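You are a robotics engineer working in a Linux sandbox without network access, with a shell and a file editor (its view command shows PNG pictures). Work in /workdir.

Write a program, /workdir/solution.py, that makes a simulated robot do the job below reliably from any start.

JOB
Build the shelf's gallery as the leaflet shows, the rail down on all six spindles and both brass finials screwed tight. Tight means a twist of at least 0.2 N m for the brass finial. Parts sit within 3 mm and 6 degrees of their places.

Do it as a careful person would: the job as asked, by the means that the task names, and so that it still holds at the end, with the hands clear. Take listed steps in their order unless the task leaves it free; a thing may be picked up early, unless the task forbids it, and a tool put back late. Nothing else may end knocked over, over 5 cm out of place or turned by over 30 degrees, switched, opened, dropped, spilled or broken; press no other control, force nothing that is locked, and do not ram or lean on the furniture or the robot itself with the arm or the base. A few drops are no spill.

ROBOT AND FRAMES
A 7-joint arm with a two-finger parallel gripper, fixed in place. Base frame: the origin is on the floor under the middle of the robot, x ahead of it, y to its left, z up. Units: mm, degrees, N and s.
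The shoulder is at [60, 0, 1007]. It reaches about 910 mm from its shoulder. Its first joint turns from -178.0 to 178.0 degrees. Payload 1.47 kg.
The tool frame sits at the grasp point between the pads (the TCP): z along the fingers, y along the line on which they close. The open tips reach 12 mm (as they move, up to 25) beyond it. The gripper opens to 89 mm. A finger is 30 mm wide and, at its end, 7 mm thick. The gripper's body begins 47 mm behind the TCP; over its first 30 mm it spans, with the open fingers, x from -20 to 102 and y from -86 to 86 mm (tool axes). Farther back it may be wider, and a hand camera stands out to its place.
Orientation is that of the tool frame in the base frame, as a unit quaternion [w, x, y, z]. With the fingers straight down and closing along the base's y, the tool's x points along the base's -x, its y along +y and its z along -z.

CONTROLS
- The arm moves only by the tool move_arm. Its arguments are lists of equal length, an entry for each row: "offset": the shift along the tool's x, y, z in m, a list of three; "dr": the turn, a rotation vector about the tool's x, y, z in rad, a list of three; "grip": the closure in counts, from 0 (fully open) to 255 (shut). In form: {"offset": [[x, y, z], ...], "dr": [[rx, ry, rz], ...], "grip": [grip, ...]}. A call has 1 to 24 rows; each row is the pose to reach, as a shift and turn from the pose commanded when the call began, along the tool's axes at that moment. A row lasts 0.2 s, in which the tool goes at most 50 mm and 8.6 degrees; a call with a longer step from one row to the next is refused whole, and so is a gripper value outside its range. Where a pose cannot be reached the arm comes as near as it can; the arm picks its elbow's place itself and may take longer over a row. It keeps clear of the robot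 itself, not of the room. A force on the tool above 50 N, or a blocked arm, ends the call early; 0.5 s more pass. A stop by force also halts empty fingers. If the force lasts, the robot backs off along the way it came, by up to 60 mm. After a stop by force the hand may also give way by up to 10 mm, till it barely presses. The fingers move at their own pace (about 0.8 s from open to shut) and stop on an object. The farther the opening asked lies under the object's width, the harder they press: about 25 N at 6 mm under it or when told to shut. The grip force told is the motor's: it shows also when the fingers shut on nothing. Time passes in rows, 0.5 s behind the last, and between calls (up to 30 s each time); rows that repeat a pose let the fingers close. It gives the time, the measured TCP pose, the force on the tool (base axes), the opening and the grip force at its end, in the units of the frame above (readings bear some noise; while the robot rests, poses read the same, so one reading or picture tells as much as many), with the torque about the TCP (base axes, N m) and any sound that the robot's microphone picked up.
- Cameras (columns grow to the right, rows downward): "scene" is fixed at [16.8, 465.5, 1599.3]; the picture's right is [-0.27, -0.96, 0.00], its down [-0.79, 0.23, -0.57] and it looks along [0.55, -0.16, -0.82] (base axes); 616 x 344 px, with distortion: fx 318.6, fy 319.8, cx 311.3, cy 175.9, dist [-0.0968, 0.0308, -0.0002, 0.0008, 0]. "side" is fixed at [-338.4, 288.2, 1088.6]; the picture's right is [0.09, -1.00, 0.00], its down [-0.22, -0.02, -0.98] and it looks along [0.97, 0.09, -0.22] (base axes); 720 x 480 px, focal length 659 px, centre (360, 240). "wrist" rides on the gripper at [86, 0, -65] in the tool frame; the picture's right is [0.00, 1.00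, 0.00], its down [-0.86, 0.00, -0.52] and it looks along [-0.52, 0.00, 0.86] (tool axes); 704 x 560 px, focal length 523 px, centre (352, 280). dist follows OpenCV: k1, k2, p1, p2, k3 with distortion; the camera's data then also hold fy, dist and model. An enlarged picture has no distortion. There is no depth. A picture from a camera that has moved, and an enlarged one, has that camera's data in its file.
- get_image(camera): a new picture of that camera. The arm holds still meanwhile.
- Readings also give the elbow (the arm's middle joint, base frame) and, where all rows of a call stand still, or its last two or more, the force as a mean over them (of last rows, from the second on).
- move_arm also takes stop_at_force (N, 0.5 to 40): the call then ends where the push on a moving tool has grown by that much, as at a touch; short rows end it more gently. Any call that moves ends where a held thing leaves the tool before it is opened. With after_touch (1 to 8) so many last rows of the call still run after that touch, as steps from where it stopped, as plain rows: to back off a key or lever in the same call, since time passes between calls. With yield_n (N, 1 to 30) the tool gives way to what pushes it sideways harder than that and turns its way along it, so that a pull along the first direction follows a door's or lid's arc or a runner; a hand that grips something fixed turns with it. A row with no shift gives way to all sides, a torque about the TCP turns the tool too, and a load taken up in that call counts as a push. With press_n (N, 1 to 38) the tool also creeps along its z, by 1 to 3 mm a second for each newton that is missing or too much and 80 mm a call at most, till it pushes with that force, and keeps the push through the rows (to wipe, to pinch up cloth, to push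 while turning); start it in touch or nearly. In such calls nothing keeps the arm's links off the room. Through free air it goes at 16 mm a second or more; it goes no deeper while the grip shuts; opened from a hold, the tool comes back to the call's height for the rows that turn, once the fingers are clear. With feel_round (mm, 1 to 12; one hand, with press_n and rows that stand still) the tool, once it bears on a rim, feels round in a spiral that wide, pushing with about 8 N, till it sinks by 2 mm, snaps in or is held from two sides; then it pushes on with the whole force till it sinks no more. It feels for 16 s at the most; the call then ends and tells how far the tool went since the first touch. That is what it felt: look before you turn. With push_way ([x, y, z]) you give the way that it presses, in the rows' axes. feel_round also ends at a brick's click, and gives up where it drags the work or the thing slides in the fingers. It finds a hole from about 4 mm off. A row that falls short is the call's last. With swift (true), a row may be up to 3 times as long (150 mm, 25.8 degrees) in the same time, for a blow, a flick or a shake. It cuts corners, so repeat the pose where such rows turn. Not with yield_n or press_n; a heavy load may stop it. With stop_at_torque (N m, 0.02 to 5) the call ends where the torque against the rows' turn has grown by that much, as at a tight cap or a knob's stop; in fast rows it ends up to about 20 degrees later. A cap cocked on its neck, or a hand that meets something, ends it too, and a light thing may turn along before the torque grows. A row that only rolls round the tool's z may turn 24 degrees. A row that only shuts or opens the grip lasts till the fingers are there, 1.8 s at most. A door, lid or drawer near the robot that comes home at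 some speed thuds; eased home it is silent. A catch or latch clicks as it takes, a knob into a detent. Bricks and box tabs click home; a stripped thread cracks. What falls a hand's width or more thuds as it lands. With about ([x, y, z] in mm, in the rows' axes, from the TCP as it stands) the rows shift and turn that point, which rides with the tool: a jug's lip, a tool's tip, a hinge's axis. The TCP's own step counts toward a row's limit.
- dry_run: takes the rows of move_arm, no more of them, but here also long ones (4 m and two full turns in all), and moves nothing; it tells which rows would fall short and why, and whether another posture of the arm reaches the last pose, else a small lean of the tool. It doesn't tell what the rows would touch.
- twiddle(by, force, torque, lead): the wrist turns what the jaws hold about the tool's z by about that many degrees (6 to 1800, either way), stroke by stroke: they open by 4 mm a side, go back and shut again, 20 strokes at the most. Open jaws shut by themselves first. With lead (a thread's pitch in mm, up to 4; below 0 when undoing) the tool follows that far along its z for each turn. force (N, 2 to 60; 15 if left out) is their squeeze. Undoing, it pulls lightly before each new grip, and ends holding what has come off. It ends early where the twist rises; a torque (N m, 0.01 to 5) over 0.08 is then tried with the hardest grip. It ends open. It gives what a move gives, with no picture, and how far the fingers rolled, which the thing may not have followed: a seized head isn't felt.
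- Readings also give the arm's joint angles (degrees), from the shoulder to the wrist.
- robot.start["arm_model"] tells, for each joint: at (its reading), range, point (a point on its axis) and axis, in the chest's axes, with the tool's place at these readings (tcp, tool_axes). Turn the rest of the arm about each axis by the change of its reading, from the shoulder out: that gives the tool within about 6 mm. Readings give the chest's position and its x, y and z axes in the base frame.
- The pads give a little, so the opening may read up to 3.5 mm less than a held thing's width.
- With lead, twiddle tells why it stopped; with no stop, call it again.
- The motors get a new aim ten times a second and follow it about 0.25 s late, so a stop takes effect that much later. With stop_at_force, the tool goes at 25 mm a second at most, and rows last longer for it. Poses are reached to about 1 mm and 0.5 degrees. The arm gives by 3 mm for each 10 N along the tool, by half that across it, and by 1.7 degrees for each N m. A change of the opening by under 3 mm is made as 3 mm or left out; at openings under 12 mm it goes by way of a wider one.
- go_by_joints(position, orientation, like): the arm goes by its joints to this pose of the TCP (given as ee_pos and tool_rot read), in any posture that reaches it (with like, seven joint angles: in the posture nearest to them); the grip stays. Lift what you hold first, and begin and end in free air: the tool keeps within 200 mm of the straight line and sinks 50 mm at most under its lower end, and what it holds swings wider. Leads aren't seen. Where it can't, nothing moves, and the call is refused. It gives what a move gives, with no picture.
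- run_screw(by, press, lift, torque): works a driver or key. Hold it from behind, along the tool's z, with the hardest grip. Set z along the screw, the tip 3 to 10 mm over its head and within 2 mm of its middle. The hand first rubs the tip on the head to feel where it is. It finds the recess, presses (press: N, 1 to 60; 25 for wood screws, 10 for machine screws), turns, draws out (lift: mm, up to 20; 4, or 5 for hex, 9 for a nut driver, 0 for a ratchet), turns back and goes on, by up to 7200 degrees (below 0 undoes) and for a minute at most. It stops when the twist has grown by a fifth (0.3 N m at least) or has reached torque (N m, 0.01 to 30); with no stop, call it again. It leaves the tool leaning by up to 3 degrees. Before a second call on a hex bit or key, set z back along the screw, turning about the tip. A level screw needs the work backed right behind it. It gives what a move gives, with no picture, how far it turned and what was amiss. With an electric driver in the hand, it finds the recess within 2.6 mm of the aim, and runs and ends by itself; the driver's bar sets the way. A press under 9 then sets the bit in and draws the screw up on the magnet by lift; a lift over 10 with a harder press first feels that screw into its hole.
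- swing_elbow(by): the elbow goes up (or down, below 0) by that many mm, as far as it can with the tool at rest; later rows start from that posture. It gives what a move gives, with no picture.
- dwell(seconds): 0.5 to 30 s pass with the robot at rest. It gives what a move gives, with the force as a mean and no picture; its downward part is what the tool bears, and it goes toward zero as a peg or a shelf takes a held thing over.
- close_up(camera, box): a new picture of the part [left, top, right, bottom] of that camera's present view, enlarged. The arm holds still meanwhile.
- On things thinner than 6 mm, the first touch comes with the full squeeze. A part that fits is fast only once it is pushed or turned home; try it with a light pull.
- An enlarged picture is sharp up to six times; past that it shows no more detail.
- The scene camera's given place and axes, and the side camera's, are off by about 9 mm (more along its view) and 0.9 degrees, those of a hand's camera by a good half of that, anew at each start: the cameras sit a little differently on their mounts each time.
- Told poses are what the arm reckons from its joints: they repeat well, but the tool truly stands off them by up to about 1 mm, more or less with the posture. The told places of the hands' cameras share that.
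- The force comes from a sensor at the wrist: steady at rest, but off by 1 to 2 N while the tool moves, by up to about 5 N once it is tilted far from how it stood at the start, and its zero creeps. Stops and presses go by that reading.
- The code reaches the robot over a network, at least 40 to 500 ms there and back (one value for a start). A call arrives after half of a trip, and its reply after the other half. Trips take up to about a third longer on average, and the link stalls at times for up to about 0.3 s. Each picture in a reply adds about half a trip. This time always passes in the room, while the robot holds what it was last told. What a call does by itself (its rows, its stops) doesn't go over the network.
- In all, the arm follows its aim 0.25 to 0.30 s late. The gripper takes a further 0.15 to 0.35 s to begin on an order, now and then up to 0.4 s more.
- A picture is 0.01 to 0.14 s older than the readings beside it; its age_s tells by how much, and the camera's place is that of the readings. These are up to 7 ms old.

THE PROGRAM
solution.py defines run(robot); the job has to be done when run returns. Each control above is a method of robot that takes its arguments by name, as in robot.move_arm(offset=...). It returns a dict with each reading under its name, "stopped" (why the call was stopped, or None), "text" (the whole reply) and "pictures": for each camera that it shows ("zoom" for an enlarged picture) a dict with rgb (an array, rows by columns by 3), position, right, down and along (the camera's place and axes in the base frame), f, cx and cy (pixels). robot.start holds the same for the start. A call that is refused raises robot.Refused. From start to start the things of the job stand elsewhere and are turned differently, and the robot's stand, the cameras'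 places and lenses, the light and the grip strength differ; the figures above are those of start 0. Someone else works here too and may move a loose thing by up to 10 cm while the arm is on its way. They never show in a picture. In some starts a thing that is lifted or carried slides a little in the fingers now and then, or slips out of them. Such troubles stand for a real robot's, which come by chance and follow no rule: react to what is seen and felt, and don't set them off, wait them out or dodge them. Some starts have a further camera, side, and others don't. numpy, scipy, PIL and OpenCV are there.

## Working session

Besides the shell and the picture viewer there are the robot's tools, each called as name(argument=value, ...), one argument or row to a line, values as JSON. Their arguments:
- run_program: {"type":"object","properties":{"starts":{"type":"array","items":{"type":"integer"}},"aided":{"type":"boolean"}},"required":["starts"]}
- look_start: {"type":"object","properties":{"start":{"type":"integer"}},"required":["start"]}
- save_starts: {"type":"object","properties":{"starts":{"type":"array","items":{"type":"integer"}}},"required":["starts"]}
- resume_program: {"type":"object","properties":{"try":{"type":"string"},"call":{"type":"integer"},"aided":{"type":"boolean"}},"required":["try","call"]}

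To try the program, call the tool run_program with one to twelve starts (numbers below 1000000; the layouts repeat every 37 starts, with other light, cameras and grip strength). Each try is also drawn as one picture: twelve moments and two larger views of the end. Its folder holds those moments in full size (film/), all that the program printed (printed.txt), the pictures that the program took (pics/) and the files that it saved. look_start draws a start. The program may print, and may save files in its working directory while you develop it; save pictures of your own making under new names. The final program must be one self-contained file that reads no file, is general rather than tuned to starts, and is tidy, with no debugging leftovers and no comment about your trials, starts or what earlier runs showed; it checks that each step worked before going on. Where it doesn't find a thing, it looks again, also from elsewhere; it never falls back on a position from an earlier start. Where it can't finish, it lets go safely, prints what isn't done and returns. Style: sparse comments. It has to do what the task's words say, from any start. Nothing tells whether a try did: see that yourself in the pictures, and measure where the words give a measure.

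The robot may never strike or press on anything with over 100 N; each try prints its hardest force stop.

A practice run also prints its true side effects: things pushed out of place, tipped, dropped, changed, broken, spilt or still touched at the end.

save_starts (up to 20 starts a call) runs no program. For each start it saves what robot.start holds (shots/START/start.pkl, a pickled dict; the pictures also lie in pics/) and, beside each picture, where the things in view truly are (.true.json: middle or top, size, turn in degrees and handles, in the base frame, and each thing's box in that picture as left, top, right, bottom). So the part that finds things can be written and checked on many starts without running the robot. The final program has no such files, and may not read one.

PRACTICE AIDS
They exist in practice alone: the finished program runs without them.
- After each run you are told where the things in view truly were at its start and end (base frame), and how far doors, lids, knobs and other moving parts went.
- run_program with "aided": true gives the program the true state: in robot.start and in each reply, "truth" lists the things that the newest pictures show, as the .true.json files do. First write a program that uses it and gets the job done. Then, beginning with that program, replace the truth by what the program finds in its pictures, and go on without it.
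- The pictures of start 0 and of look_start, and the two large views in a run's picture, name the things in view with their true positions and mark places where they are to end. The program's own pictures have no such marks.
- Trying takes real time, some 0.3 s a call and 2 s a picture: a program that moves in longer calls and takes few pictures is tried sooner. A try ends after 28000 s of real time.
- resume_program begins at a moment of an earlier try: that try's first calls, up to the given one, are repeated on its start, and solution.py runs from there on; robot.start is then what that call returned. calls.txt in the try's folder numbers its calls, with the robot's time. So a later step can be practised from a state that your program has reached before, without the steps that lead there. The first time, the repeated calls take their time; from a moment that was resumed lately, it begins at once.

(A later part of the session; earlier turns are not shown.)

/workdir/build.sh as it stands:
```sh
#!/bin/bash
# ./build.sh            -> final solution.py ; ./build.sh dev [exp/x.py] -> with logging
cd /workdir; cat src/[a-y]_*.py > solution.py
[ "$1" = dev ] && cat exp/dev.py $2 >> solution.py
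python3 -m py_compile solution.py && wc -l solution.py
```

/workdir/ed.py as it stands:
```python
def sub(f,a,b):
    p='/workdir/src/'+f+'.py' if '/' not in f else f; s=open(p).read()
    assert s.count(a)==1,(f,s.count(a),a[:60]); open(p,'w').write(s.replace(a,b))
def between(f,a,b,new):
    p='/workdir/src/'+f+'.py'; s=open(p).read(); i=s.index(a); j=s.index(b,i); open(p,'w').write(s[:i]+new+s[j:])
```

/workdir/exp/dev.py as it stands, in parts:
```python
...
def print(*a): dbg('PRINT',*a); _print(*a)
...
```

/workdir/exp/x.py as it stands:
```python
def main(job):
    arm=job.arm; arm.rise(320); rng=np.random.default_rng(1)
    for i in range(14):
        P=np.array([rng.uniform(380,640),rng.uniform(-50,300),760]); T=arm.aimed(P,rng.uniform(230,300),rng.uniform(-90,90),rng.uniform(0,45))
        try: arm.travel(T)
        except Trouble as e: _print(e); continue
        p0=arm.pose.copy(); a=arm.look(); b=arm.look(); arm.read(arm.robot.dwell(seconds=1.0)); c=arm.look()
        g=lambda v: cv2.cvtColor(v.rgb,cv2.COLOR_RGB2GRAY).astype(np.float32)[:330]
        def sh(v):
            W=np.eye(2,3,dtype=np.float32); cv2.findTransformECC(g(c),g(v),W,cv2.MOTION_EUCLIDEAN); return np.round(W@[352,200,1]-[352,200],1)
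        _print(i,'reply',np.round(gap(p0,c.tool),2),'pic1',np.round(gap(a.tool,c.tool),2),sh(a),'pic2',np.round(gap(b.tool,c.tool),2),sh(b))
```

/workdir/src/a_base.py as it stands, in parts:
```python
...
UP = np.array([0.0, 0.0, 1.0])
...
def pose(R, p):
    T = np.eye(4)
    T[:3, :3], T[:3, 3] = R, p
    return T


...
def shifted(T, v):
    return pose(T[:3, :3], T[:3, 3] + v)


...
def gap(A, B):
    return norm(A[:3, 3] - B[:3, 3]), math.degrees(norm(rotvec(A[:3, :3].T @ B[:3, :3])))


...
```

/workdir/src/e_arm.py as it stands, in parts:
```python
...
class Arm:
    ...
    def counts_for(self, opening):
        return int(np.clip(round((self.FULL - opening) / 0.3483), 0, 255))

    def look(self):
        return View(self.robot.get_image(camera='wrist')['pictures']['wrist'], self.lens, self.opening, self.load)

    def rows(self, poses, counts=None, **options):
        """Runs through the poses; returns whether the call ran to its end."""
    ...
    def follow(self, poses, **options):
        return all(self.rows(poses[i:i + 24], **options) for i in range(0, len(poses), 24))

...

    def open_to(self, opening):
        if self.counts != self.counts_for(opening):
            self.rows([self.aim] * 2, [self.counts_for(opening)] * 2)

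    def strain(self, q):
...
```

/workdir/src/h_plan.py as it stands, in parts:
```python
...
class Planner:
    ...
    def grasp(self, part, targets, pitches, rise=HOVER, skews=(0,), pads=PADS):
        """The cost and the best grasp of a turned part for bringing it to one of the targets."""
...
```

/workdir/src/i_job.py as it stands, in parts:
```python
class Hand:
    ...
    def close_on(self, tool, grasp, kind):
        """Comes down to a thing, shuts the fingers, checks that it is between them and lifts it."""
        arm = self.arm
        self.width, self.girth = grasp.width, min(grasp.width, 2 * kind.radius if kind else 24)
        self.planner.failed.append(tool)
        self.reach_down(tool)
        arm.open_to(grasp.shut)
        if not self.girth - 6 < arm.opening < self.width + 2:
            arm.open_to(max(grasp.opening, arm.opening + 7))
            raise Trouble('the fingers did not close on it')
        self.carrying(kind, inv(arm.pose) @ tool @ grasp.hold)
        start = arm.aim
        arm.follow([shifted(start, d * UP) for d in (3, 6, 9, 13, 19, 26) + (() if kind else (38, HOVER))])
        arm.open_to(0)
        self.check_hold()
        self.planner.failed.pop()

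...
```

View /workdir/v/a.png

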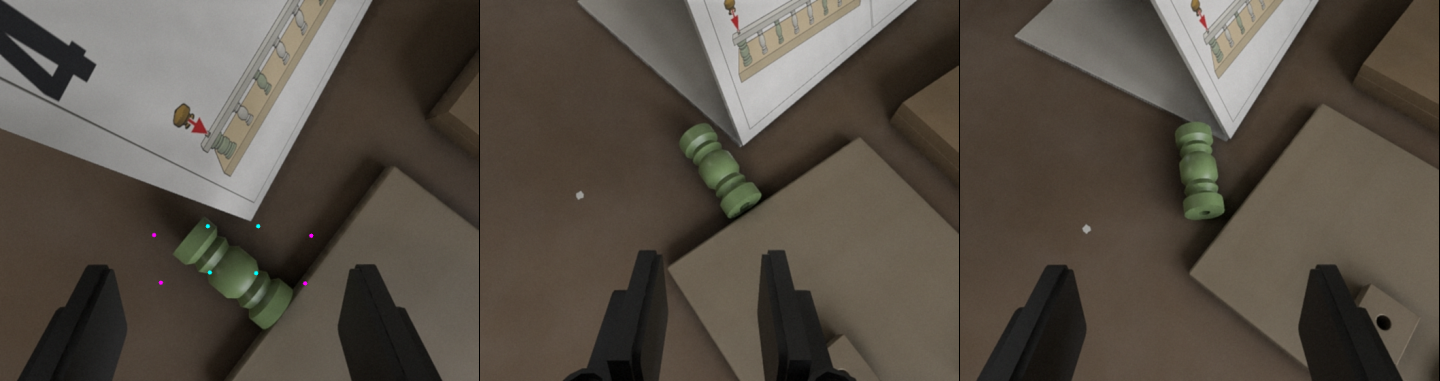

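```bash
cd /workdir && cat > exp/yield.py <<'E'
def main(job):
    arm=job.arm; arm.counts=arm.counts_for(72)
    p0=arm.pose.copy()
    arm.rows([arm.aim]*2,[255]*2,yield_n=8)
    print('after',arm.pose[:3,3]-p0[:3,3],gap(p0,arm.pose),arm.opening,arm.force,arm.stopped)
    arm.open_to(0)
    start=arm.aim
    arm.follow([shifted(start,d*UP) for d in (3,6,9,13,19,26)])
    print('lifted',arm.opening,arm.force,arm.stopped)
    arm.look()
E
python3 resume.py 060_start1024 234 exp/yield.py 236; sed -n 234,240p runs/060_start1024/calls.txt
```

```text
2346 solution.py
234 448.8 s get_image
235 449.9 s move_arm
236 453.8 s move_arm
237 456.1 s move_arm
238 458.9 s move_arm
239 461.9 s move_arm
240 463.9 s go_by_joints
```

resume_program(
  try="060_start1024",
  call=236,
  aided=true,
)

```text
start 1024: the program ran to its end; ended at 459 s after 3 calls; force stops 0; side effects: gallery post0 is still touched; picture: runs/061_start1024/film.png
truly, at the start (base frame, mm): pine shelf board middle [405.0, 341.0, 791.0], turned -45.0 degrees; white gallery spindle middle [92.0, 523.0, 787.0], turned -45.0 degrees; green gallery spindle middle [141.0, 474.0, 787.0], turned -45.0 degrees; white gallery spindle middle [134.0, 566.0, 787.0], turned -45.0 degrees; gallery post middle [237.0, 642.0, 751.0], turned -48.0 degrees; white gallery spindle middle [506.0, 10.0, 787.0], turned -53.0 degrees; green gallery spindle middle [547.0, -46.0, 787.0], turned -53.0 degrees; white gallery spindle middle [554.0, 46.0, 787.0], turned -53.0 degrees; gallery post middle [661.0, 216.0, 768.0], turned -39.0 degrees; gallery rail middle [281.0, 220.0, 763.0], turned -37.0 degrees; brass finial middle [13.0, 538.0, 752.0], turned 147.0 degrees; brass finial middle [629.0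, 78.0, 761.0], turned -169.0 degrees; spindle board middle [155.0, 537.0, 749.0], turned -45.0 degrees; rail board middle [281.0, 220.0, 748.0], turned -37.0 degrees
truly, at the end (base frame, mm): pine shelf board middle [405.0, 341.0, 791.0], turned -45.0 degrees; white gallery spindle middle [362.0, 335.0, 790.0], turned -90.0 degrees; green gallery spindle middle [326.0, 372.0, 790.0], turned -60.0 degrees; white gallery spindle middle [289.0, 408.0, 790.0], turned -45.0 degrees; gallery post middle [240.0, 641.0, 777.0], turned -98.0 degrees; white gallery spindle middle [473.0, 224.0, 790.0], turned -38.0 degrees; green gallery spindle middle [435.0, 261.0, 790.0], turned -20.0 degrees; white gallery spindle middle [399.0, 298.0, 790.0], turned -7.0 degrees; gallery post middle [509.0, 187.0, 790.0], turned -25.0 degrees; gallery rail middle [281.0, 220.0, 763.0], turned -37.0 degrees; brass finial middle [13.0, 538.0, 752.0], turned 147.0 degrees; brass finial middle [627.0, 82.0, 761.0], turned 108.0 degrees; spindle board middle [157.0, 543.0, 749.0], turned -44.0 degrees; shelf leaflet middle [487.0, 576.0, 873.0], turned -35.0 degrees; rail board middle [281.0, 220.0, 748.0], turned -37.0 degrees
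after [-1.   0.2  2.7] (2.8861739379324, 0.4286793634592915) 21.1 [ 0.6  0.6 -1.2] 
lifted 21.1 [ 0.8  0.4 -1.3]
```

```bash
cd /workdir && PYTHONPATH=. python3 - <<'E'
from ed import *
sub('e_arm','''    def open_to(self, opening):
        if self.counts != self.counts_for(opening):
            self.rows([self.aim] * 2, [self.counts_for(opening)] * 2)
''','''    def open_to(self, opening, **options):
        if self.counts != self.counts_for(opening):
            self.rows([self.aim] * 2, [self.counts_for(opening)] * 2, **options)
''')
sub('i_job','''        arm.open_to(grasp.shut)
''','''        # A part that is taken askew may wedge as it turns between the fingers.
        arm.open_to(grasp.shut, **({'yield_n': 8} if kind and self.width > self.girth else {}))
''')
E
echo "" > exp/none.py; python3 resume.py 060_start1024 229 exp/none.py 229
```

```text
2338 solution.py
```

resume_program(
  try="060_start1024",
  call=229,
  aided=true,
)

```text
start 1024: the program ran to its end; ended at 1248 s after 238 calls; force stops 0; side effects: none; picture: runs/062_start1024/film.png
truly, at the start (base frame, mm): pine shelf board middle [405.0, 341.0, 791.0], turned -45.0 degrees; white gallery spindle middle [92.0, 523.0, 787.0], turned -45.0 degrees; green gallery spindle middle [141.0, 474.0, 787.0], turned -45.0 degrees; white gallery spindle middle [134.0, 566.0, 787.0], turned -45.0 degrees; gallery post middle [237.0, 642.0, 751.0], turned -48.0 degrees; white gallery spindle middle [506.0, 10.0, 787.0], turned -53.0 degrees; green gallery spindle middle [547.0, -46.0, 787.0], turned -53.0 degrees; white gallery spindle middle [554.0, 46.0, 787.0], turned -53.0 degrees; gallery post middle [661.0, 216.0, 768.0], turned -39.0 degrees; gallery rail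 middle [281.0, 220.0, 763.0], turned -37.0 degrees; brass finial middle [13.0, 538.0, 752.0], turned 147.0 degrees; brass finial middle [629.0, 78.0, 761.0], turned -169.0 degrees; spindle board middle [155.0, 537.0, 749.0], turned -45.0 degrees; rail board middle [281.0, 220.0, 748.0], turned -37.0 degrees
truly, at the end (base frame, mm): pine shelf board middle [406.0, 337.0, 791.0], turned -46.0 degrees; white gallery spindle middle [364.0, 331.0, 790.0], turned -91.0 degrees; green gallery spindle middle [327.0, 368.0, 790.0], turned -60.0 degrees; white gallery spindle middle [291.0, 405.0, 790.0], turned -45.0 degrees; gallery post middle [254.0, 442.0, 790.0], turned 7.0 degrees; white gallery spindle middle [473.0, 220.0, 790.0], turned -38.0 degrees; green gallery spindle middle [436.0, 257.0, 790.0], turned -20.0 degrees; white gallery spindle middle [400.0, 294.0, 790.0], turned -7.0 degrees; gallery post middle [509.0, 183.0, 790.0], turned -25.0 degrees; gallery rail middle [381.0, 313.0, 825.0], turned -46.0 degrees; brass finial middle [254.0, 442.0, 847.0], turned -37.0 degrees; brass finial middle [508.0, 182.0, 847.0], turned 104.0 degrees; spindle board middle [156.0, 537.0, 749.0], turned -45.0 degrees; shelf leaflet middle [487.0, 580.0, 873.0], turned -36.0 degrees; rail board middle [281.0, 220.0, 748.0], turned -37.0 degrees
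looking again: it slipped out of the fingers
the gallery is built
```

```bash
cd /workdir && W=150 ./lg 062_start1024 > /tmp/l.txt; grep -n "yield_n': 8" /tmp/l.txt | cut -c1-150; n=$(grep -n "PRINT looking" /tmp/l.txt | head -1 | cut -d: -f1); sed -n "$((n-16)),$((n))p" /tmp/l.txt | cut -c1-150; ./build.sh && cp solution.py exp/final_v2.py; grep -cE "dbg|truth|pickle" solution.py
```

```text
11:#240 2 {'yield_n': 8} p [226.8 639.1 771.3] F [0.4 1.2 1.1] w 21.1 
#341 2  p [633.4 181.3 769.4] F [ 0.4  0.2 -0.5] w 31.2 
#342 4  p [633.1 181.4 824.1] F [ 0.3  0.2 -0.8] w 31.2 
< set_down finial@[632.7 180.2 752.6]/104  9s
< restage finial@[632.7 180.2 752.6]/104  22s
< inspect finial@[641.3 183.  752.6]/75 share 0.72 d [-0.03  0.01  0.02] r [-0.07  0.03  0.  ] [344, 346] 5s
< grasp (inf None)  
> restage finial@[641.3 183.  752.6]/75 1
< grasp (82.89 G(psi-48 lean27 x-6 z18 open38.8 w25))  
#347 2  p [649.3 162.2 885.4] F [ 0.8  0.4 -0.5] w 38.4 
hover fit share 0.79 d [-0.27  0.25 -0.18] r [-0.23 -1.45 -0.  ] [350]
#351 1  p [638.7 182.  826.6] F [ 0.3  0.8 -0.7] w 38.4 
#352 16 {'sf': 4.0} p [638.5 181.9 772.2] F [ 0.5  0.2 -0.8] w 38.4 
#353 2  p [638.4 181.9 772.2] F [ 0.7  0.  -0.6] w 24.8 
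#354 6  p [639.1 182.3 797.8] F [ 0.6  0.7 -0.8] w 0.0 stopped in row 6: the held thing left the tool; the commanded pose is now the meas
! restage it slipped out of the fingers
! cap_next it slipped out of the fingers
PRINT looking again: it slipped out of the fingers
2229 solution.py
0
```

run_program(
  starts=[2011,2012,2013,2014,2015,2016,2017,2018,2019,2020,2021,2022],
)

```text
start 2011: the program ran to its end; ended at 1010 s after 383 calls; force stops 0; side effects: none; picture: runs/063_start2011/film.png
truly, at the start (base frame, mm): pine shelf board middle [414.0, 420.0, 791.0], turned -46.0 degrees; white gallery spindle middle [76.0, 595.0, 787.0], turned -48.0 degrees; green gallery spindle middle [123.0, 543.0, 787.0], turned -48.0 degrees; white gallery spindle middle [121.0, 635.0, 787.0], turned -48.0 degrees; gallery post middle [240.0, 701.0, 768.0], turned -79.0 degrees; white gallery spindle middle [662.0, 219.0, 787.0], turned -35.0 degrees; green gallery spindle middle [720.0, 179.0, 787.0], turned -35.0 degrees; white gallery spindle middle [696.0, 268.0, 787.0], turned -35.0 degrees; gallery post middle [542.0, 175.0, 768.0], turned -91.0 degrees; gallery rail middle [320.0, 314.0, 763.0], turned -45.0 degrees; brass finial middle [278.0, 754.0, 752.0], turned -37.0 degrees; brass finial middle [679.0, 84.0, 752.0], turned 0.0 degrees; rail board middle [320.0, 314.0, 748.0], turned -45.0 degrees
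truly, at the end (base frame, mm): pine shelf board middle [412.0, 419.0, 791.0], turned -46.0 degrees; white gallery spindle middle [369.0, 414.0, 790.0], turned -78.0 degrees; green gallery spindle middle [332.0, 451.0, 790.0], turned -79.0 degrees; white gallery spindle middle [296.0, 488.0, 790.0], turned -63.0 degrees; gallery post middle [260.0, 525.0, 790.0], turned -98.0 degrees; white gallery spindle middle [477.0, 301.0, 790.0], turned -34.0 degrees; green gallery spindle middle [441.0, 339.0, 790.0], turned -3.0 degrees; white gallery spindle middle [405.0, 376.0, 790.0], turned -21.0 degrees; gallery post middle [513.0, 264.0, 790.0], turned -84.0 degrees; gallery rail middle [387.0, 394.0, 825.0], turned -46.0 degrees; brass finial middle [260.0, 525.0, 847.0], turned -154.0 degrees; brass finial middle [513.0, 264.0, 847.0], turned 85.0 degrees; baluster board middle [722.0, 244.0, 749.0], turned -35.0 degrees; rail board middle [320.0, 314.0, 748.0], turned -45.0 degrees; shelf leaflet middle [674.0, 626.0, 873.0], turned -43.0 degrees
the gallery is built

start 2012: the program ran to its end; ended at 1095 s after 368 calls; force stops 0; side effects: none; picture: runs/063_start2012/film.png
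truly, at the start (base frame, mm): pine shelf board middle [562.0, 361.0, 791.0], turned -42.0 degrees; white gallery spindle middle [184.0, 553.0, 787.0], turned -68.0 degrees; green gallery spindle middle [211.0, 488.0, 787.0], turned -68.0 degrees; white gallery spindle middle [240.0, 576.0, 787.0], turned -68.0 degrees; gallery post middle [208.0, 523.0, 777.0], turned -152.0 degrees; white gallery spindle middle [648.0, -7.0, 787.0], turned -42.0 degrees; green gallery spindle middle [699.0, -54.0, 787.0], turned -42.0 degrees; white gallery spindle middle [688.0, 38.0, 787.0], turned -42.0 degrees; gallery post middle [830.0, 161.0, 768.0], turned -178.0 degrees; gallery rail middle [440.0, 239.0, 761.0], turned 120.0 degrees; brass finial middle [321.0, 669.0, 752.0], turned 29.0 degrees; brass finial middle [809.0, 14.0, 761.0], turned -178.0 degrees; rail board middle [478.0, 223.0, 748.0], turned -44.0 degrees; spindle board middle [248.0, 542.0, 749.0], turned -68.0 degrees
truly, at the end (base frame, mm): pine shelf board middle [560.0, 363.0, 791.0], turned -43.0 degrees; white gallery spindle middle [518.0, 355.0, 790.0], turned -110.0 degrees; green gallery spindle middle [479.0, 390.0, 790.0], turned -94.0 degrees; white gallery spindle middle [441.0, 425.0, 790.0], turned -123.0 degrees; gallery post middle [404.0, 460.0, 790.0], turned -179.0 degrees; white gallery spindle middle [632.0, 248.0, 790.0], turned -26.0 degrees; green gallery spindle middle [594.0, 284.0, 790.0], turned -11.0 degrees; white gallery spindle middle [556.0, 319.0, 790.0], turned -12.0 degrees; gallery post middle [670.0, 213.0, 790.0], turned -162.0 degrees; gallery rail middle [537.0, 337.0, 825.0], turned 137.0 degrees; brass finial middle [403.0, 461.0, 847.0], turned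 159.0 degrees; brass finial middle [669.0, 213.0, 847.0], turned -101.0 degrees; rail board middle [478.0, 223.0, 748.0], turned -44.0 degrees; shelf leaflet middle [655.0, 625.0, 873.0], turned -37.0 degrees; spindle board middle [248.0, 542.0, 749.0], turned -68.0 degrees
the gallery is built

start 2013: the program ran to its end; ended at 1000 s after 361 calls; force stops 0; side effects: none; picture: runs/063_start2013/film.png
truly, at the start (base frame, mm): pine shelf board middle [503.0, 304.0, 791.0], turned -39.0 degrees; white gallery spindle middle [171.0, 468.0, 787.0], turned -47.0 degrees; green gallery spindle middle [218.0, 417.0, 787.0], turned -47.0 degrees; white gallery spindle middle [215.0, 509.0, 787.0], turned -47.0 degrees; gallery post middle [301.0, 490.0, 777.0], turned -148.0 degrees; white gallery spindle middle [637.0, 13.0, 787.0], turned -58.0 degrees; green gallery spindle middle [674.0, -47.0, 787.0], turned -58.0 degrees; white gallery spindle middle [688.0, 44.0, 787.0], turned -58.0 degrees; gallery post middle [764.0, 196.0, 768.0], turned -162.0 degrees; gallery rail middle [416.0, 179.0, 763.0], turned -40.0 degrees; brass finial middle [310.0, 633.0, 752.0], turned 127.0 degrees; brass finial middle [720.0, -7.0, 761.0], turned -89.0 degrees; rail board middle [416.0, 179.0, 748.0], turned -40.0 degrees; spindle board middle [235.0, 480.0, 749.0], turned -47.0 degrees; shelf leaflet middle [605.0, 516.0, 873.0], turned -52.0 degrees
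truly, at the end (base frame, mm): pine shelf board middle [501.0, 301.0, 791.0], turned -39.0 degrees; white gallery spindle middle [459.0, 291.0, 790.0], turned -87.0 degrees; green gallery spindle middle [418.0, 323.0, 790.0], turned -86.0 degrees; white gallery spindle middle [378.0, 356.0, 790.0], turned -101.0 degrees; gallery post middle [338.0, 388.0, 790.0], turned -152.0 degrees; white gallery spindle middle [581.0, 192.0, 790.0], turned -37.0 degrees; green gallery spindle middle [540.0, 226.0, 790.0], turned -37.0 degrees; white gallery spindle middle [499.0, 258.0, 790.0], turned -22.0 degrees; gallery post middle [621.0, 159.0, 790.0], turned -141.0 degrees; gallery rail middle [479.0, 274.0, 825.0], turned -39.0 degrees; brass finial middle [338.0, 388.0, 847.0], turned -87.0 degrees; brass finial middle [621.0, 160.0, 847.0], turned -123.0 degrees; rail board middle [416.0, 179.0, 748.0], turned -40.0 degrees; shelf leaflet middle [605.0, 516.0, 873.0], turned -52.0 degrees; spindle board middle [235.0, 480.0, 749.0], turned -47.0 degrees
the gallery is built

start 2014: the program ran to its end; ended at 1241 s after 446 calls; force stops 0; side effects: none; picture: runs/063_start2014/film.png
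truly, at the start (base frame, mm): pine shelf board middle [442.0, 378.0, 791.0], turned -42.0 degrees; white gallery spindle middle [127.0, 559.0, 787.0], turned -45.0 degrees; green gallery spindle middle [177.0, 509.0, 787.0], turned -45.0 degrees; white gallery spindle middle [169.0, 601.0, 787.0], turned -45.0 degrees; gallery post middle [156.0, 675.0, 768.0], turned 12.0 degrees; white gallery spindle middle [611.0, 134.0, 787.0], turned -66.0 degrees; green gallery spindle middle [640.0, 70.0, 787.0], turned -66.0 degrees; white gallery spindle middle [666.0, 158.0, 787.0], turned -66.0 degrees; gallery post middle [733.0, 85.0, 777.0], turned -66.0 degrees; gallery rail middle [284.0, 311.0, 763.0], turned 129.0 degrees; brass finial middle [214.0, 594.0, 761.0], turned -41.0 degrees; brass finial middle [585.0, -10.0, 752.0], turned 165.0 degrees; baluster board middle [676.0, 124.0, 749.0], turned -66.0 degrees; rail board middle [306.0, 263.0, 748.0], turned -53.0 degrees
truly, at the end (base frame, mm): pine shelf board middle [441.0, 377.0, 791.0], turned -43.0 degrees; white gallery spindle middle [398.0, 369.0, 790.0], turned -88.0 degrees; green gallery spindle middle [360.0, 404.0, 790.0], turned -73.0 degrees; white gallery spindle middle [322.0, 440.0, 790.0], turned -43.0 degrees; gallery post middle [284.0, 475.0, 790.0], turned -5.0 degrees; white gallery spindle middle [512.0, 263.0, 790.0], turned -64.0 degrees; green gallery spindle middle [474.0, 298.0, 790.0], turned -42.0 degrees; white gallery spindle middle [436.0, 333.0, 790.0], turned -34.0 degrees; gallery post middle [551.0, 228.0, 790.0], turned -35.0 degrees; gallery rail middle [417.0, 351.0, 825.0], turned 137.0 degrees; brass finial middle [283.0, 475.0, 847.0], turned -174.0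 degrees; brass finial middle [551.0, 227.0, 847.0], turned -44.0 degrees; baluster board middle [676.0, 124.0, 749.0], turned -66.0 degrees; shelf leaflet middle [667.0, 489.0, 873.0], turned -49.0 degrees; rail board middle [306.0, 263.0, 748.0], turned -53.0 degrees
looking again: the arm was stopped: the held thing left the tool; the commanded pose is now the measured one
looking again: the arm was stopped: the held thing left the tool; the commanded pose is now the measured one
the gallery is built

start 2015: the program ran to its end; ended at 1091 s after 404 calls; force stops 0; side effects: none; picture: runs/063_start2015/film.png
truly, at the start (base frame, mm): pine shelf board middle [537.0, 465.0, 791.0], turned -53.0 degrees; white gallery spindle middle [174.0, 586.0, 787.0], turned -45.0 degrees; green gallery spindle middle [224.0, 537.0, 787.0], turned -45.0 degrees; white gallery spindle middle [216.0, 629.0, 787.0], turned -45.0 degrees; gallery post middle [194.0, 716.0, 768.0], turned 86.0 degrees; white gallery spindle middle [668.0, 188.0, 787.0], turned -64.0 degrees; green gallery spindle middle [698.0, 125.0, 787.0], turned -64.0 degrees; white gallery spindle middle [722.0, 214.0, 787.0], turned -64.0 degrees; gallery post middle [652.0, 119.0, 777.0], turned -141.0 degrees; gallery rail middle [390.0, 321.0, 763.0], turned -50.0 degrees; brass finial middle [233.0, 749.0, 752.0], turned -61.0 degrees; brass finial middle [836.0, 176.0, 761.0], turned -160.0 degrees; rail board middle [390.0, 321.0, 748.0], turned -50.0 degrees; spindle board middle [237.0, 601.0, 749.0], turned -45.0 degrees
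truly, at the end (base frame, mm): pine shelf board middle [543.0, 456.0, 791.0], turned -53.0 degrees; white gallery spindle middle [500.0, 455.0, 790.0], turned -67.0 degrees; green gallery spindle middle [468.0, 496.0, 790.0], turned -67.0 degrees; white gallery spindle middle [436.0, 537.0, 790.0], turned -36.0 degrees; gallery post middle [405.0, 579.0, 790.0], turned 76.0 degrees; white gallery spindle middle [594.0, 331.0, 790.0], turned -68.0 degrees; green gallery spindle middle [563.0, 372.0, 790.0], turned -40.0 degrees; white gallery spindle middle [531.0, 414.0, 790.0], turned -40.0 degrees; gallery post middle [626.0, 289.0, 790.0], turned -136.0 degrees; gallery rail middle [515.0, 435.0, 825.0], turned -53.0 degrees; brass finial middle [405.0, 579.0, 847.0], turned 111.0 degrees; brass finial middle [625.0, 289.0, 847.0], turned -122.0 degrees; spindle board middle [237.0, 601.0, 749.0], turned -45.0 degrees; rail board middle [390.0, 321.0, 748.0], turned -50.0 degrees
the gallery is built

start 2016: the program ran to its end; ended at 996 s after 382 calls; force stops 0; side effects: none; picture: runs/063_start2016/film.png
truly, at the start (base frame, mm): pine shelf board middle [552.0, 387.0, 791.0], turned -47.0 degrees; white gallery spindle middle [221.0, 607.0, 787.0], turned -45.0 degrees; green gallery spindle middle [270.0, 557.0, 787.0], turned -45.0 degrees; white gallery spindle middle [263.0, 649.0, 787.0], turned -45.0 degrees; gallery post middle [361.0, 681.0, 777.0], turned 133.0 degrees; white gallery spindle middle [713.0, 140.0, 787.0], turned -41.0 degrees; green gallery spindle middle [766.0, 94.0, 787.0], turned -41.0 degrees; white gallery spindle middle [752.0, 186.0, 787.0], turned -41.0 degrees; gallery post middle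 [791.0, 255.0, 777.0], turned -117.0 degrees; gallery rail middle [489.0, 285.0, 763.0], turned -49.0 degrees; brass finial middle [207.0, 511.0, 752.0], turned 179.0 degrees; brass finial middle [663.0, 57.0, 752.0], turned 179.0 degrees; spindle board middle [284.0, 621.0, 749.0], turned -45.0 degrees; rail board middle [437.0, 328.0, 748.0], turned -47.0 degrees
truly, at the end (base frame, mm): pine shelf board middle [550.0, 382.0, 791.0], turned -49.0 degrees; white gallery spindle middle [507.0, 379.0, 790.0], turned -79.0 degrees; green gallery spindle middle [473.0, 418.0, 790.0], turned -79.0 degrees; white gallery spindle middle [438.0, 457.0, 790.0], turned -64.0 degrees; gallery post middle [404.0, 496.0, 790.0], turned 124.0 degrees; white gallery spindle middle [610.0, 262.0, 790.0], turned -19.0 degrees; green gallery spindle middle [576.0, 301.0, 790.0], turned -29.0 degrees; white gallery spindle middle [541.0, 340.0, 790.0], turned -8.0 degrees; gallery post middle [644.0, 222.0, 790.0], turned -105.0 degrees; gallery rail middle [524.0, 360.0, 825.0], turned -49.0 degrees; brass finial middle [404.0, 496.0, 847.0], turned -173.0 degrees; brass finial middle [644.0, 222.0, 847.0], turned -54.0 degrees; spindle board middle [284.0, 621.0, 749.0], turned -45.0 degrees; rail board middle [437.0, 328.0, 748.0], turned -47.0 degrees; shelf leaflet middle [618.0, 653.0, 873.0], turned -34.0 degrees
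the gallery is built

start 2017: the program ran to its end; ended at 1155 s after 456 calls; force stops 0; side effects: none; picture: runs/063_start2017/film.png
truly, at the start (base frame, mm): pine shelf board middle [442.0, 373.0, 791.0], turned -44.0 degrees; white gallery spindle middle [161.0, 643.0, 787.0], turned -47.0 degrees; green gallery spindle middle [210.0, 592.0, 787.0], turned -47.0 degrees; white gallery spindle middle [205.0, 684.0, 787.0], turned -47.0 degrees; gallery post middle [154.0, 592.0, 777.0], turned 115.0 degrees; white gallery spindle middle [572.0, 89.0, 787.0], turned -41.0 degrees; green gallery spindle middle [625.0, 43.0, 787.0], turned -41.0 degrees; white gallery spindle middle [612.0, 134.0, 787.0], turned -41.0 degrees; gallery post middle [677.0, 150.0, 777.0], turned -47.0 degrees; gallery rail middle [399.0, 261.0, 746.0], turned -50.0 degrees; brass finial middle [216.0, 521.0, 754.0], turned -35.0 degrees; brass finial middle [766.0, 188.0, 752.0], turned -67.0 degrees; rail board middle [326.0, 275.0, 748.0], turned -50.0 degrees; spindle board middle [225.0, 655.0, 749.0], turned -47.0 degrees
truly, at the end (base frame, mm): pine shelf board middle [443.0, 371.0, 791.0], turned -44.0 degrees; white gallery spindle middle [325.0, 436.0, 790.0], turned -46.0 degrees; green gallery spindle middle [362.0, 399.0, 790.0], turned -76.0 degrees; white gallery spindle middle [400.0, 364.0, 790.0], turned -76.0 degrees; gallery post middle [288.0, 471.0, 790.0], turned 101.0 degrees; white gallery spindle middle [438.0, 328.0, 790.0], turned -8.0 degrees; green gallery spindle middle [475.0, 292.0, 790.0], turned -12.0 degrees; white gallery spindle middle [512.0, 256.0, 790.0], turned -37.0 degrees; gallery post middle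 [550.0, 220.0, 790.0], turned -37.0 degrees; gallery rail middle [419.0, 346.0, 825.0], turned -44.0 degrees; brass finial middle [287.0, 471.0, 847.0], turned 3.0 degrees; brass finial middle [550.0, 220.0, 847.0], turned -85.0 degrees; baluster board middle [635.0, 107.0, 749.0], turned -41.0 degrees; rail board middle [326.0, 274.0, 748.0], turned -49.0 degrees; shelf leaflet middle [625.0, 545.0, 873.0], turned -60.0 degrees
the gallery is built

start 2018: the program ran to its end; ended at 1080 s after 351 calls; force stops 0; side effects: none; picture: runs/063_start2018/film.png
truly, at the start (base frame, mm): pine shelf board middle [474.0, 458.0, 791.0], turned -40.0 degrees; white gallery spindle middle [125.0, 696.0, 787.0], turned -79.0 degrees; green gallery spindle middle [139.0, 627.0, 787.0], turned -79.0 degrees; white gallery spindle middle [184.0, 708.0, 787.0], turned -79.0 degrees; gallery post middle [257.0, 690.0, 777.0], turned 25.0 degrees; white gallery spindle middle [607.0, 156.0, 787.0], turned -62.0 degrees; green gallery spindle middle [641.0, 95.0, 787.0], turned -62.0 degrees; white gallery spindle middle [660.0, 185.0, 787.0], turned -62.0 degrees; gallery post middle [668.0, 135.0, 777.0], turned 14.0 degrees; gallery rail middle [354.0, 341.0, 760.0], turned -59.0 degrees; brass finial middle [205.0, 634.0, 761.0], turned 173.0 degrees; brass finial middle [529.0, 36.0, 752.0], turned 24.0 degrees; baluster board middle [672.0, 152.0, 749.0], turned -62.0 degrees; rail board middle [313.0, 351.0, 748.0], turned -45.0 degrees
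truly, at the end (base frame, mm): pine shelf board middle [474.0, 453.0, 791.0], turned -39.0 degrees; white gallery spindle middle [432.0, 442.0, 790.0], turned -116.0 degrees; green gallery spindle middle [392.0, 475.0, 790.0], turned -117.0 degrees; white gallery spindle middle [351.0, 507.0, 790.0], turned -88.0 degrees; gallery post middle [311.0, 540.0, 790.0], turned 16.0 degrees; white gallery spindle middle [552.0, 343.0, 790.0], turned -55.0 degrees; green gallery spindle middle [513.0, 377.0, 790.0], turned -40.0 degrees; white gallery spindle middle [472.0, 409.0, 790.0], turned -24.0 degrees; gallery post middle [593.0, 311.0, 790.0], turned 34.0 degrees; gallery rail middle [452.0, 426.0, 825.0], turned -39.0 degrees; brass finial middle [311.0, 541.0, 847.0], turned 145.0 degrees; brass finial middle [593.0, 311.0, 847.0], turned -52.0 degrees; shelf leaflet middle [616.0, 649.0, 873.0], turned -57.0 degrees; rail board middle [313.0, 351.0, 748.0], turned -45.0 degrees; baluster board middle [672.0, 152.0, 749.0], turned -62.0 degrees
the gallery is built

start 2019: the program ran to its end; ended at 1094 s after 425 calls; force stops 0; side effects: none; picture: runs/063_start2019/film.png
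truly, at the start (base frame, mm): pine shelf board middle [490.0, 364.0, 791.0], turned -46.0 degrees; white gallery spindle middle [162.0, 523.0, 787.0], turned -45.0 degrees; green gallery spindle middle [212.0, 474.0, 787.0], turned -45.0 degrees; white gallery spindle middle [205.0, 566.0, 787.0], turned -45.0 degrees; gallery post middle [85.0, 484.0, 768.0], turned -170.0 degrees; white gallery spindle middle [615.0, 71.0, 787.0], turned -45.0 degrees; green gallery spindle middle [665.0, 22.0, 787.0], turned -45.0 degrees; white gallery spindle middle [658.0, 114.0, 787.0], turned -45.0 degrees; gallery post middle [823.0, 92.0, 768.0], turned 70.0 degrees; gallery rail middle [437.0, 156.0, 763.0], turned 137.0 degrees; brass finial middle [335.0, 597.0, 754.0], turned -23.0 degrees; brass finial middle [746.0, -14.0, 752.0], turned 150.0 degrees; spindle board middle [226.0, 537.0, 749.0], turned -45.0 degrees; rail board middle [392.0, 184.0, 748.0], turned -51.0 degrees
truly, at the end (base frame, mm): pine shelf board middle [487.0, 365.0, 791.0], turned -46.0 degrees; white gallery spindle middle [443.0, 360.0, 790.0], turned -76.0 degrees; green gallery spindle middle [407.0, 398.0, 790.0], turned -76.0 degrees; white gallery spindle middle [372.0, 435.0, 790.0], turned -46.0 degrees; gallery post middle [336.0, 473.0, 790.0], turned 171.0 degrees; white gallery spindle middle [551.0, 247.0, 790.0], turned -31.0 degrees; green gallery spindle middle [515.0, 285.0, 790.0], turned -16.0 degrees; white gallery spindle middle [479.0, 323.0, 790.0], turned -16.0 degrees; gallery post middle [587.0, 210.0, 790.0], turned 110.0 degrees; gallery rail middle [461.0, 342.0, 825.0], turned 133.0 degrees; brass finial middle [336.0, 473.0, 847.0], turned 158.0 degrees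; brass finial middle [587.0, 209.0, 847.0], turned 43.0 degrees; spindle board middle [228.0, 543.0, 749.0], turned -44.0 degrees; rail board middle [392.0, 184.0, 748.0], turned -51.0 degrees; shelf leaflet middle [648.0, 495.0, 873.0], turned -48.0 degrees
the gallery is built

start 2020: the program ran to its end; ended at 1002 s after 354 calls; force stops 0; side effects: none; picture: runs/063_start2020/film.png
truly, at the start (base frame, mm): pine shelf board middle [454.0, 382.0, 791.0], turned -46.0 degrees; white gallery spindle middle [91.0, 523.0, 787.0], turned -44.0 degrees; green gallery spindle middle [141.0, 474.0, 787.0], turned -44.0 degrees; white gallery spindle middle [133.0, 566.0, 787.0], turned -44.0 degrees; gallery post middle [202.0, 629.0, 777.0], turned -165.0 degrees; white gallery spindle middle [556.0, 92.0, 787.0], turned -46.0 degrees; green gallery spindle middle [604.0, 42.0, 787.0], turned -46.0 degrees; white gallery spindle middle [599.0, 134.0, 787.0], turned -46.0 degrees; gallery post middle [704.0, 233.0, 768.0], turned 22.0 degrees; gallery rail middle [325.0, 283.0, 763.0], turned -44.0 degrees; brass finial middle [188.0, 530.0, 761.0], turned 136.0 degrees; brass finial middle [773.0, 174.0, 752.0], turned 22.0 degrees; rail board middle [362.0, 257.0, 748.0], turned -35.0 degrees; baluster board middle [619.0, 105.0, 749.0], turned -46.0 degrees
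truly, at the end (base frame, mm): pine shelf board middle [454.0, 383.0, 791.0], turned -46.0 degrees; white gallery spindle middle [411.0, 377.0, 790.0], turned -91.0 degrees; green gallery spindle middle [375.0, 415.0, 790.0], turned -61.0 degrees; white gallery spindle middle [339.0, 452.0, 790.0], turned -61.0 degrees; gallery post middle [303.0, 489.0, 790.0], turned 171.0 degrees; white gallery spindle middle [519.0, 265.0, 790.0], turned -47.0 degrees; green gallery spindle middle [483.0, 302.0, 790.0], turned -16.0 degrees; white gallery spindle middle [447.0, 340.0, 790.0], turned -17.0 degrees; gallery post middle [555.0, 227.0, 790.0], turned 37.0 degrees; gallery rail middle [429.0, 358.0, 825.0], turned -46.0 degrees; brass finial middle [303.0, 489.0, 847.0], turned 149.0 degrees; brass finial middle [555.0, 227.0, 847.0], turned -90.0 degrees; baluster board middle [619.0, 105.0, 749.0], turned -46.0 degrees; rail board middle [362.0, 257.0, 748.0], turned -35.0 degrees; shelf leaflet middle [638.0, 556.0, 873.0], turned -31.0 degrees
the gallery is built

start 2021: the program ran to its end; ended at 1311 s after 442 calls; force stops 0; side effects: none; picture: runs/063_start2021/film.png
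truly, at the start (base frame, mm): pine shelf board middle [486.0, 403.0, 791.0], turned -45.0 degrees; white gallery spindle middle [162.0, 594.0, 787.0], turned -45.0 degrees; green gallery spindle middle [212.0, 545.0, 787.0], turned -45.0 degrees; white gallery spindle middle [205.0, 636.0, 787.0], turned -45.0 degrees; gallery post middle [355.0, 609.0, 768.0], turned -137.0 degrees; white gallery spindle middle [615.0, 142.0, 787.0], turned -45.0 degrees; green gallery spindle middle [665.0, 92.0, 787.0], turned -45.0 degrees; white gallery spindle middle [658.0, 184.0, 787.0], turned -45.0 degrees; gallery post middle [593.0, 42.0, 751.0], turned -42.0 degrees; gallery rail middle [325.0, 314.0, 762.0], turned -30.0 degrees; brass finial middle [291.0, 712.0, 752.0], turned 167.0 degrees; brass finial middle [757.0, 274.0, 752.0], turned -94.0 degrees; rail board middle [368.0, 297.0, 748.0], turned -45.0 degrees; baluster board middle [679.0, 156.0, 749.0], turned -45.0 degrees
truly, at the end (base frame, mm): pine shelf board middle [486.0, 398.0, 791.0], turned -45.0 degrees; white gallery spindle middle [443.0, 392.0, 790.0], turned -76.0 degrees; green gallery spindle middle [406.0, 429.0, 790.0], turned -75.0 degrees; white gallery spindle middle [370.0, 466.0, 790.0], turned -68.0 degrees; gallery post middle [333.0, 504.0, 790.0], turned -144.0 degrees; white gallery spindle middle [479.0, 355.0, 790.0], turned -16.0 degrees; green gallery spindle middle [516.0, 318.0, 790.0], turned -31.0 degrees; white gallery spindle middle [552.0, 281.0, 790.0], turned -45.0 degrees; gallery post middle [588.0, 244.0, 790.0], turned 37.0 degrees; gallery rail middle [460.0, 373.0, 825.0], turned -46.0 degrees; brass finial middle [333.0, 503.0, 847.0], turned -178.0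 degrees; brass finial middle [588.0, 244.0, 847.0], turned 45.0 degrees; baluster board middle [679.0, 156.0, 749.0], turned -45.0 degrees; rail board middle [368.0, 297.0, 748.0], turned -45.0 degrees; shelf leaflet middle [678.0, 608.0, 873.0], turned -45.0 degrees
looking again: the arm was stopped: the held thing left the tool; the commanded pose is now the measured one
the gallery is built

start 2022: the program ran to its end; ended at 3919 s after 1712 calls; force stops 0; side effects: none; picture: runs/063_start2022/film.png
truly, at the start (base frame, mm): pine shelf board middle [567.0, 372.0, 791.0], turned -45.0 degrees; white gallery spindle middle [268.0, 559.0, 787.0], turned -45.0 degrees; green gallery spindle middle [318.0, 509.0, 787.0], turned -45.0 degrees; white gallery spindle middle [311.0, 601.0, 787.0], turned -45.0 degrees; gallery post middle [190.0, 565.0, 768.0], turned 142.0 degrees; white gallery spindle middle [664.0, 52.0, 787.0], turned -45.0 degrees; green gallery spindle middle [714.0, 3.0, 787.0], turned -45.0 degrees; white gallery spindle middle [706.0, 95.0, 787.0], turned -45.0 degrees; gallery post middle [806.0, 111.0, 777.0], turned -63.0 degrees; gallery rail middle [485.0, 254.0, 763.0], turned 139.0 degrees; brass finial middle [341.0, 623.0, 761.0], turned -152.0 degrees; brass finial middle [888.0, 86.0, 752.0], turned 159.0 degrees; spindle board middle [332.0, 573.0, 749.0], turned -45.0 degrees
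truly, at the end (base frame, mm): pine shelf board middle [565.0, 369.0, 791.0], turned -45.0 degrees; white gallery spindle middle [522.0, 363.0, 790.0], turned -75.0 degrees; green gallery spindle middle [485.0, 399.0, 790.0], turned -60.0 degrees; white gallery spindle middle [448.0, 436.0, 790.0], turned -30.0 degrees; gallery post middle [411.0, 473.0, 790.0], turned 128.0 degrees; white gallery spindle middle [633.0, 253.0, 790.0], turned -30.0 degrees; green gallery spindle middle [596.0, 289.0, 790.0], turned -13.0 degrees; white gallery spindle middle [559.0, 326.0, 790.0], turned -30.0 degrees; gallery post middle [670.0, 216.0, 790.0], turned -46.0 degrees; gallery rail middle [541.0, 345.0, 825.0], turned 135.0 degrees; brass finial middle [411.0, 473.0, 847.0], turned 173.0 degrees; brass finial middle [586.0, 389.0, 774.0], turned 94.0 degrees; shelf leaflet middle [771.0, 578.0, 873.0], turned -55.0 degrees; rail board middle [514.0, 222.0, 748.0], turned -32.0 degrees; spindle board middle [332.0, 573.0, 749.0], turned -45.0 degrees; baluster board middle [728.0, 66.0, 749.0], turned -45.0 degrees
looking again: it slipped out of the fingers
looking again: no way to take the finial
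looking again: no way to take the finial
looking again: no way to take the finial
looking again: no way to take the finial
looking again: no way to take the finial
looking again: no way to take the finial
looking again: no way to take the finial
looking again: no way to take the finial
looking again: no way to take the finial
looking again: the arm was stopped: the held thing left the tool; the commanded pose is now the measured one
looking again: the finial cannot be taken the right way
looking again: the finial cannot be taken the right way
looking again: the finial cannot be taken the right way
looking again: the finial cannot be taken the right way
looking again: the arm was stopped: the held thing left the tool; the commanded pose is now the measured one
looking again: the finial cannot be taken the right way
looking again: the finial cannot be taken the right way
looking again: the finial cannot be taken the right way
looking again: the finial cannot be taken the right way
looking again: the finial cannot be taken the right way
not done: finial 2 is not tight
```

```bash
cd /workdir; grep -n twiddle runs/063_start2022/calls.txt | tr '\n' ' '; ls runs/063_start2022/film; awk 'NR>1{d=$2-p; if(d>14 && $4!="twiddle") printf "%s@%d(+%d) ",$1,$2,d}{p=$2}' runs/063_start2022/calls.txt
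```

```text
312:312 698.4 s twiddle 313:313 759.8 s twiddle 314:314 819.1 s twiddle 00_0s.png
01_53s.png
02_180s.png
03_282s.png
04_569s.png
05_959s.png
06_1321s.png
07_1629s.png
08_2249s.png
09_2765s.png
10_3578s.png
11_3919s.png
34@86(+32) 177@364(+17) 358@908(+17) 380@957(+16) 428@1058(+18) 452@1110(+15) 479@1167(+18) 501@1215(+15) 527@1270(+17) 549@1321(+16) 573@1374(+17) 630@1495(+17) 677@1602(+14) 696@1648(+15) 715@1692(+15) 745@1755(+16) 750@1773(+14) 770@1819(+15) 789@1864(+14) 860@2011(+15) 885@2073(+14) 904@2119(+15) 942@2207(+15) 971@2269(+17) 976@2290(+15) 996@2338(+15) 1014@2384(+17) 1032@2431(+17) 1051@2477(+17) 1082@2538(+15) 1087@2557(+15) 1106@2604(+17) 1124@2650(+17) 1156@2713(+17) 1386@3202(+18) 1391@3222(+14) 1499@3453(+15) 1521@3511(+15) 1611@3704(+15) 
```

View /workdir/runs/063_start2022/film.png

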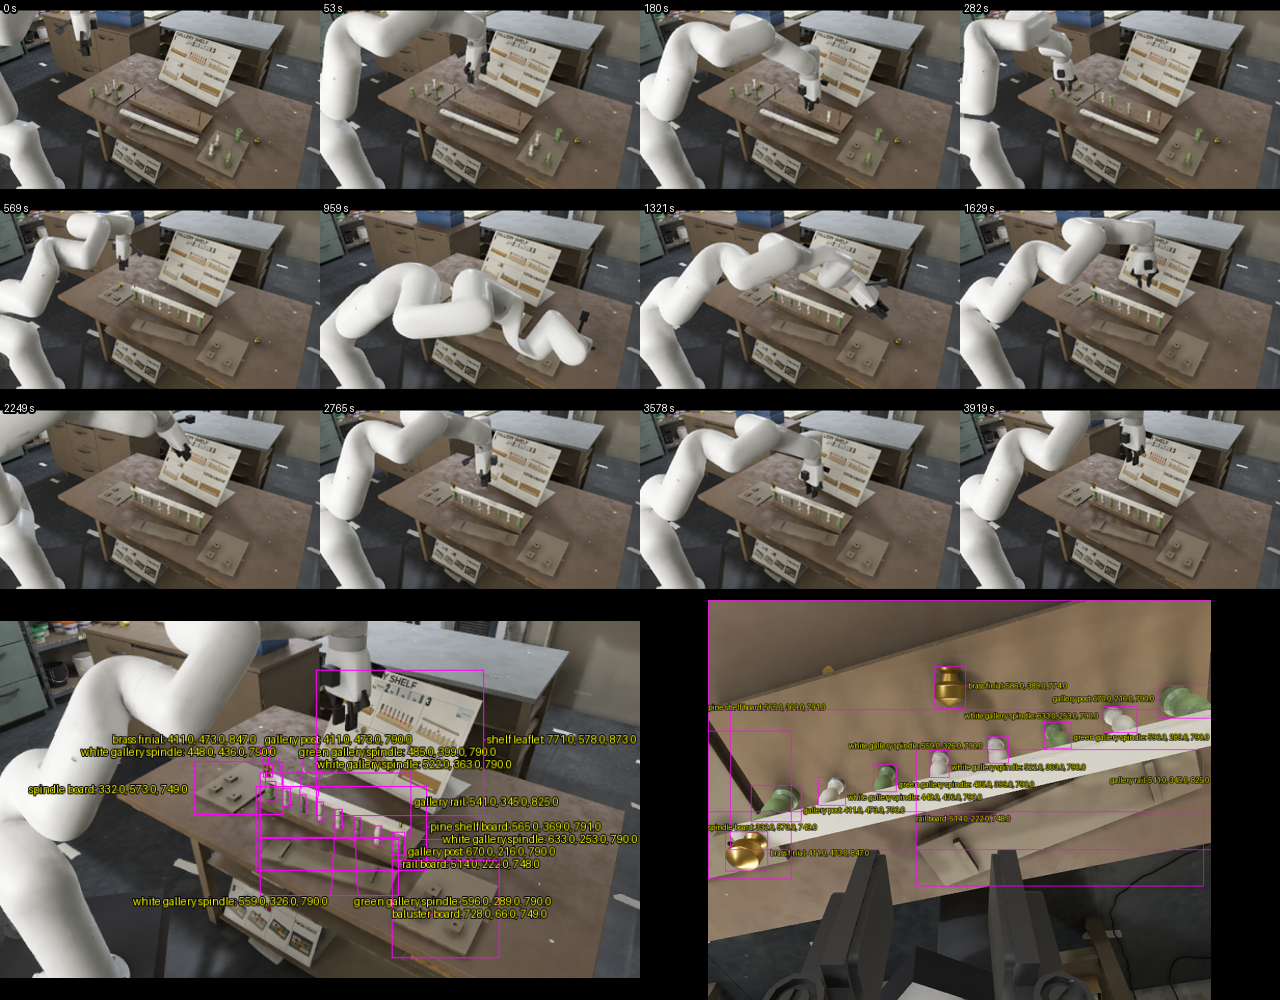

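```bash
cd /workdir && cat exp/fake.py | cut -c1-220; python3 - <<'E'
import json,glob,os
e='runs/063_start2022'
calls=[l.split() for l in open(e+'/calls.txt') if l[0].isdigit()]
k={'get_image':'I','move_arm':'m','go_by_joints':'j','dwell':'d','twiddle':'T'}
s=''.join(k.get(c[3],'?') for c in calls)
for a in range(320,800,80): print(a+1,calls[a][1],s[a:a+80])
E
ls -d runs/*_start24 runs/*_start61 runs/*_start135 runs/*_start172 2>/dev/null
```

```text
# offline scene from truth
exec(open('exp/vlib.py').read())
exec(open('exp/truth_tab.py').read())
class FakeRobot:
    def __init__(s,n): s.start=pickle.load(open(f'shots/{n}/start.pkl','rb'))
def true_scene(n,fin_off=0):
    arm=Arm(FakeRobot(n),Space(740)); sc=Scene(arm); t=TRUTH[n]
    for name,c,y,tl in t:
        c=np.array(c,float)
        if 'pine' in name: sc.shelf=pose(turn(UP,y),[c[0],c[1],762])@pose(np.eye(3),[0,-35,0])
        elif 'leaf' in name: sc.leaflet=pose(turn(UP,y),[c[0],c[1],740])@pose(np.eye(3),[0,-96,0])
        elif name=='gallery rail': sc.rail=pose(turn(UP,y),c)
        elif name=='rail board': sc.boards.append((RAIL_BOARD,pose(turn(UP,y),[c[0],c[1],749])))
        elif 'board' in name: sc.boards.append((SPINDLE_BOARD,pose(turn(UP,y),[c[0],c[1],749])))
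        else:
            k=FINIAL if 'fin' in name else POST if 'post' in name else WHITE if 'white' in name else GREEN
            T=pose(turn(UP,y+fin_off)@turn([0,1,0],tl),c+[0,0,.5])
            if k is FINIAL: T=T@pose(np.eye(3),[0,0,3.15]); T[2,3]=(749 if c[2]>757 else 740)+k.resting_height(tl)
            sc.parts.append(Part(k,T))
    m=flat(sc.shelf[:3,3]); R=turn(UP,45)
    sc.top=(np.array([[340,-560,0],[1000,-560,0],[1000,560,0],[340,560,0]])@R.T+[60,0,0])[:,:2].astype(np.float32)
    sc.furnish(); return sc
321 831.5 jIjjjImjjjdImmmmmmjjIjIjIjIjIjIjIjIjIjjIjjjImjIjIjIjIjIjIjIjjIjjjImjIjIjIjIjIjIj
401 990.2 IjIjIjjIjjjImjIjIjIjIjIjIjIjjIjjjImjIjIjIjIjIjIjIjIjjIjjjImjIjIjIjIjIjdIjIjIjIjj
481 1168.7 IjjjImjIjIjIjIjIjIjIjjIjjjImjIjIjIjIjIjIjIjIjIjjIjjjImjIjIjIjIjIjIjIjjIjjjImjIjI
561 1343.2 jIjIjIjIjIjIjjIjjjImjjjImmmmjImmmmjIjImjjImmmmjjdmmjIjIjIjIjIjIjIjIjIjIjjjImjjjI
641 1518.6 mmmmjjjImmmmjjIjImjjImmmmjImmmmjjIjImjjImmmmjImmmmjjIjImjjImmmmjImmmmjjIjImjjImm
721 1706.4 mmjImmmmmjIjIjIjIjdIjIjIjIjjImjjjImmmmjImmmmjjIjImjjImmmmjImmmmjjIjImjjImmmmjImm
runs/025_start24
runs/045_start61
```

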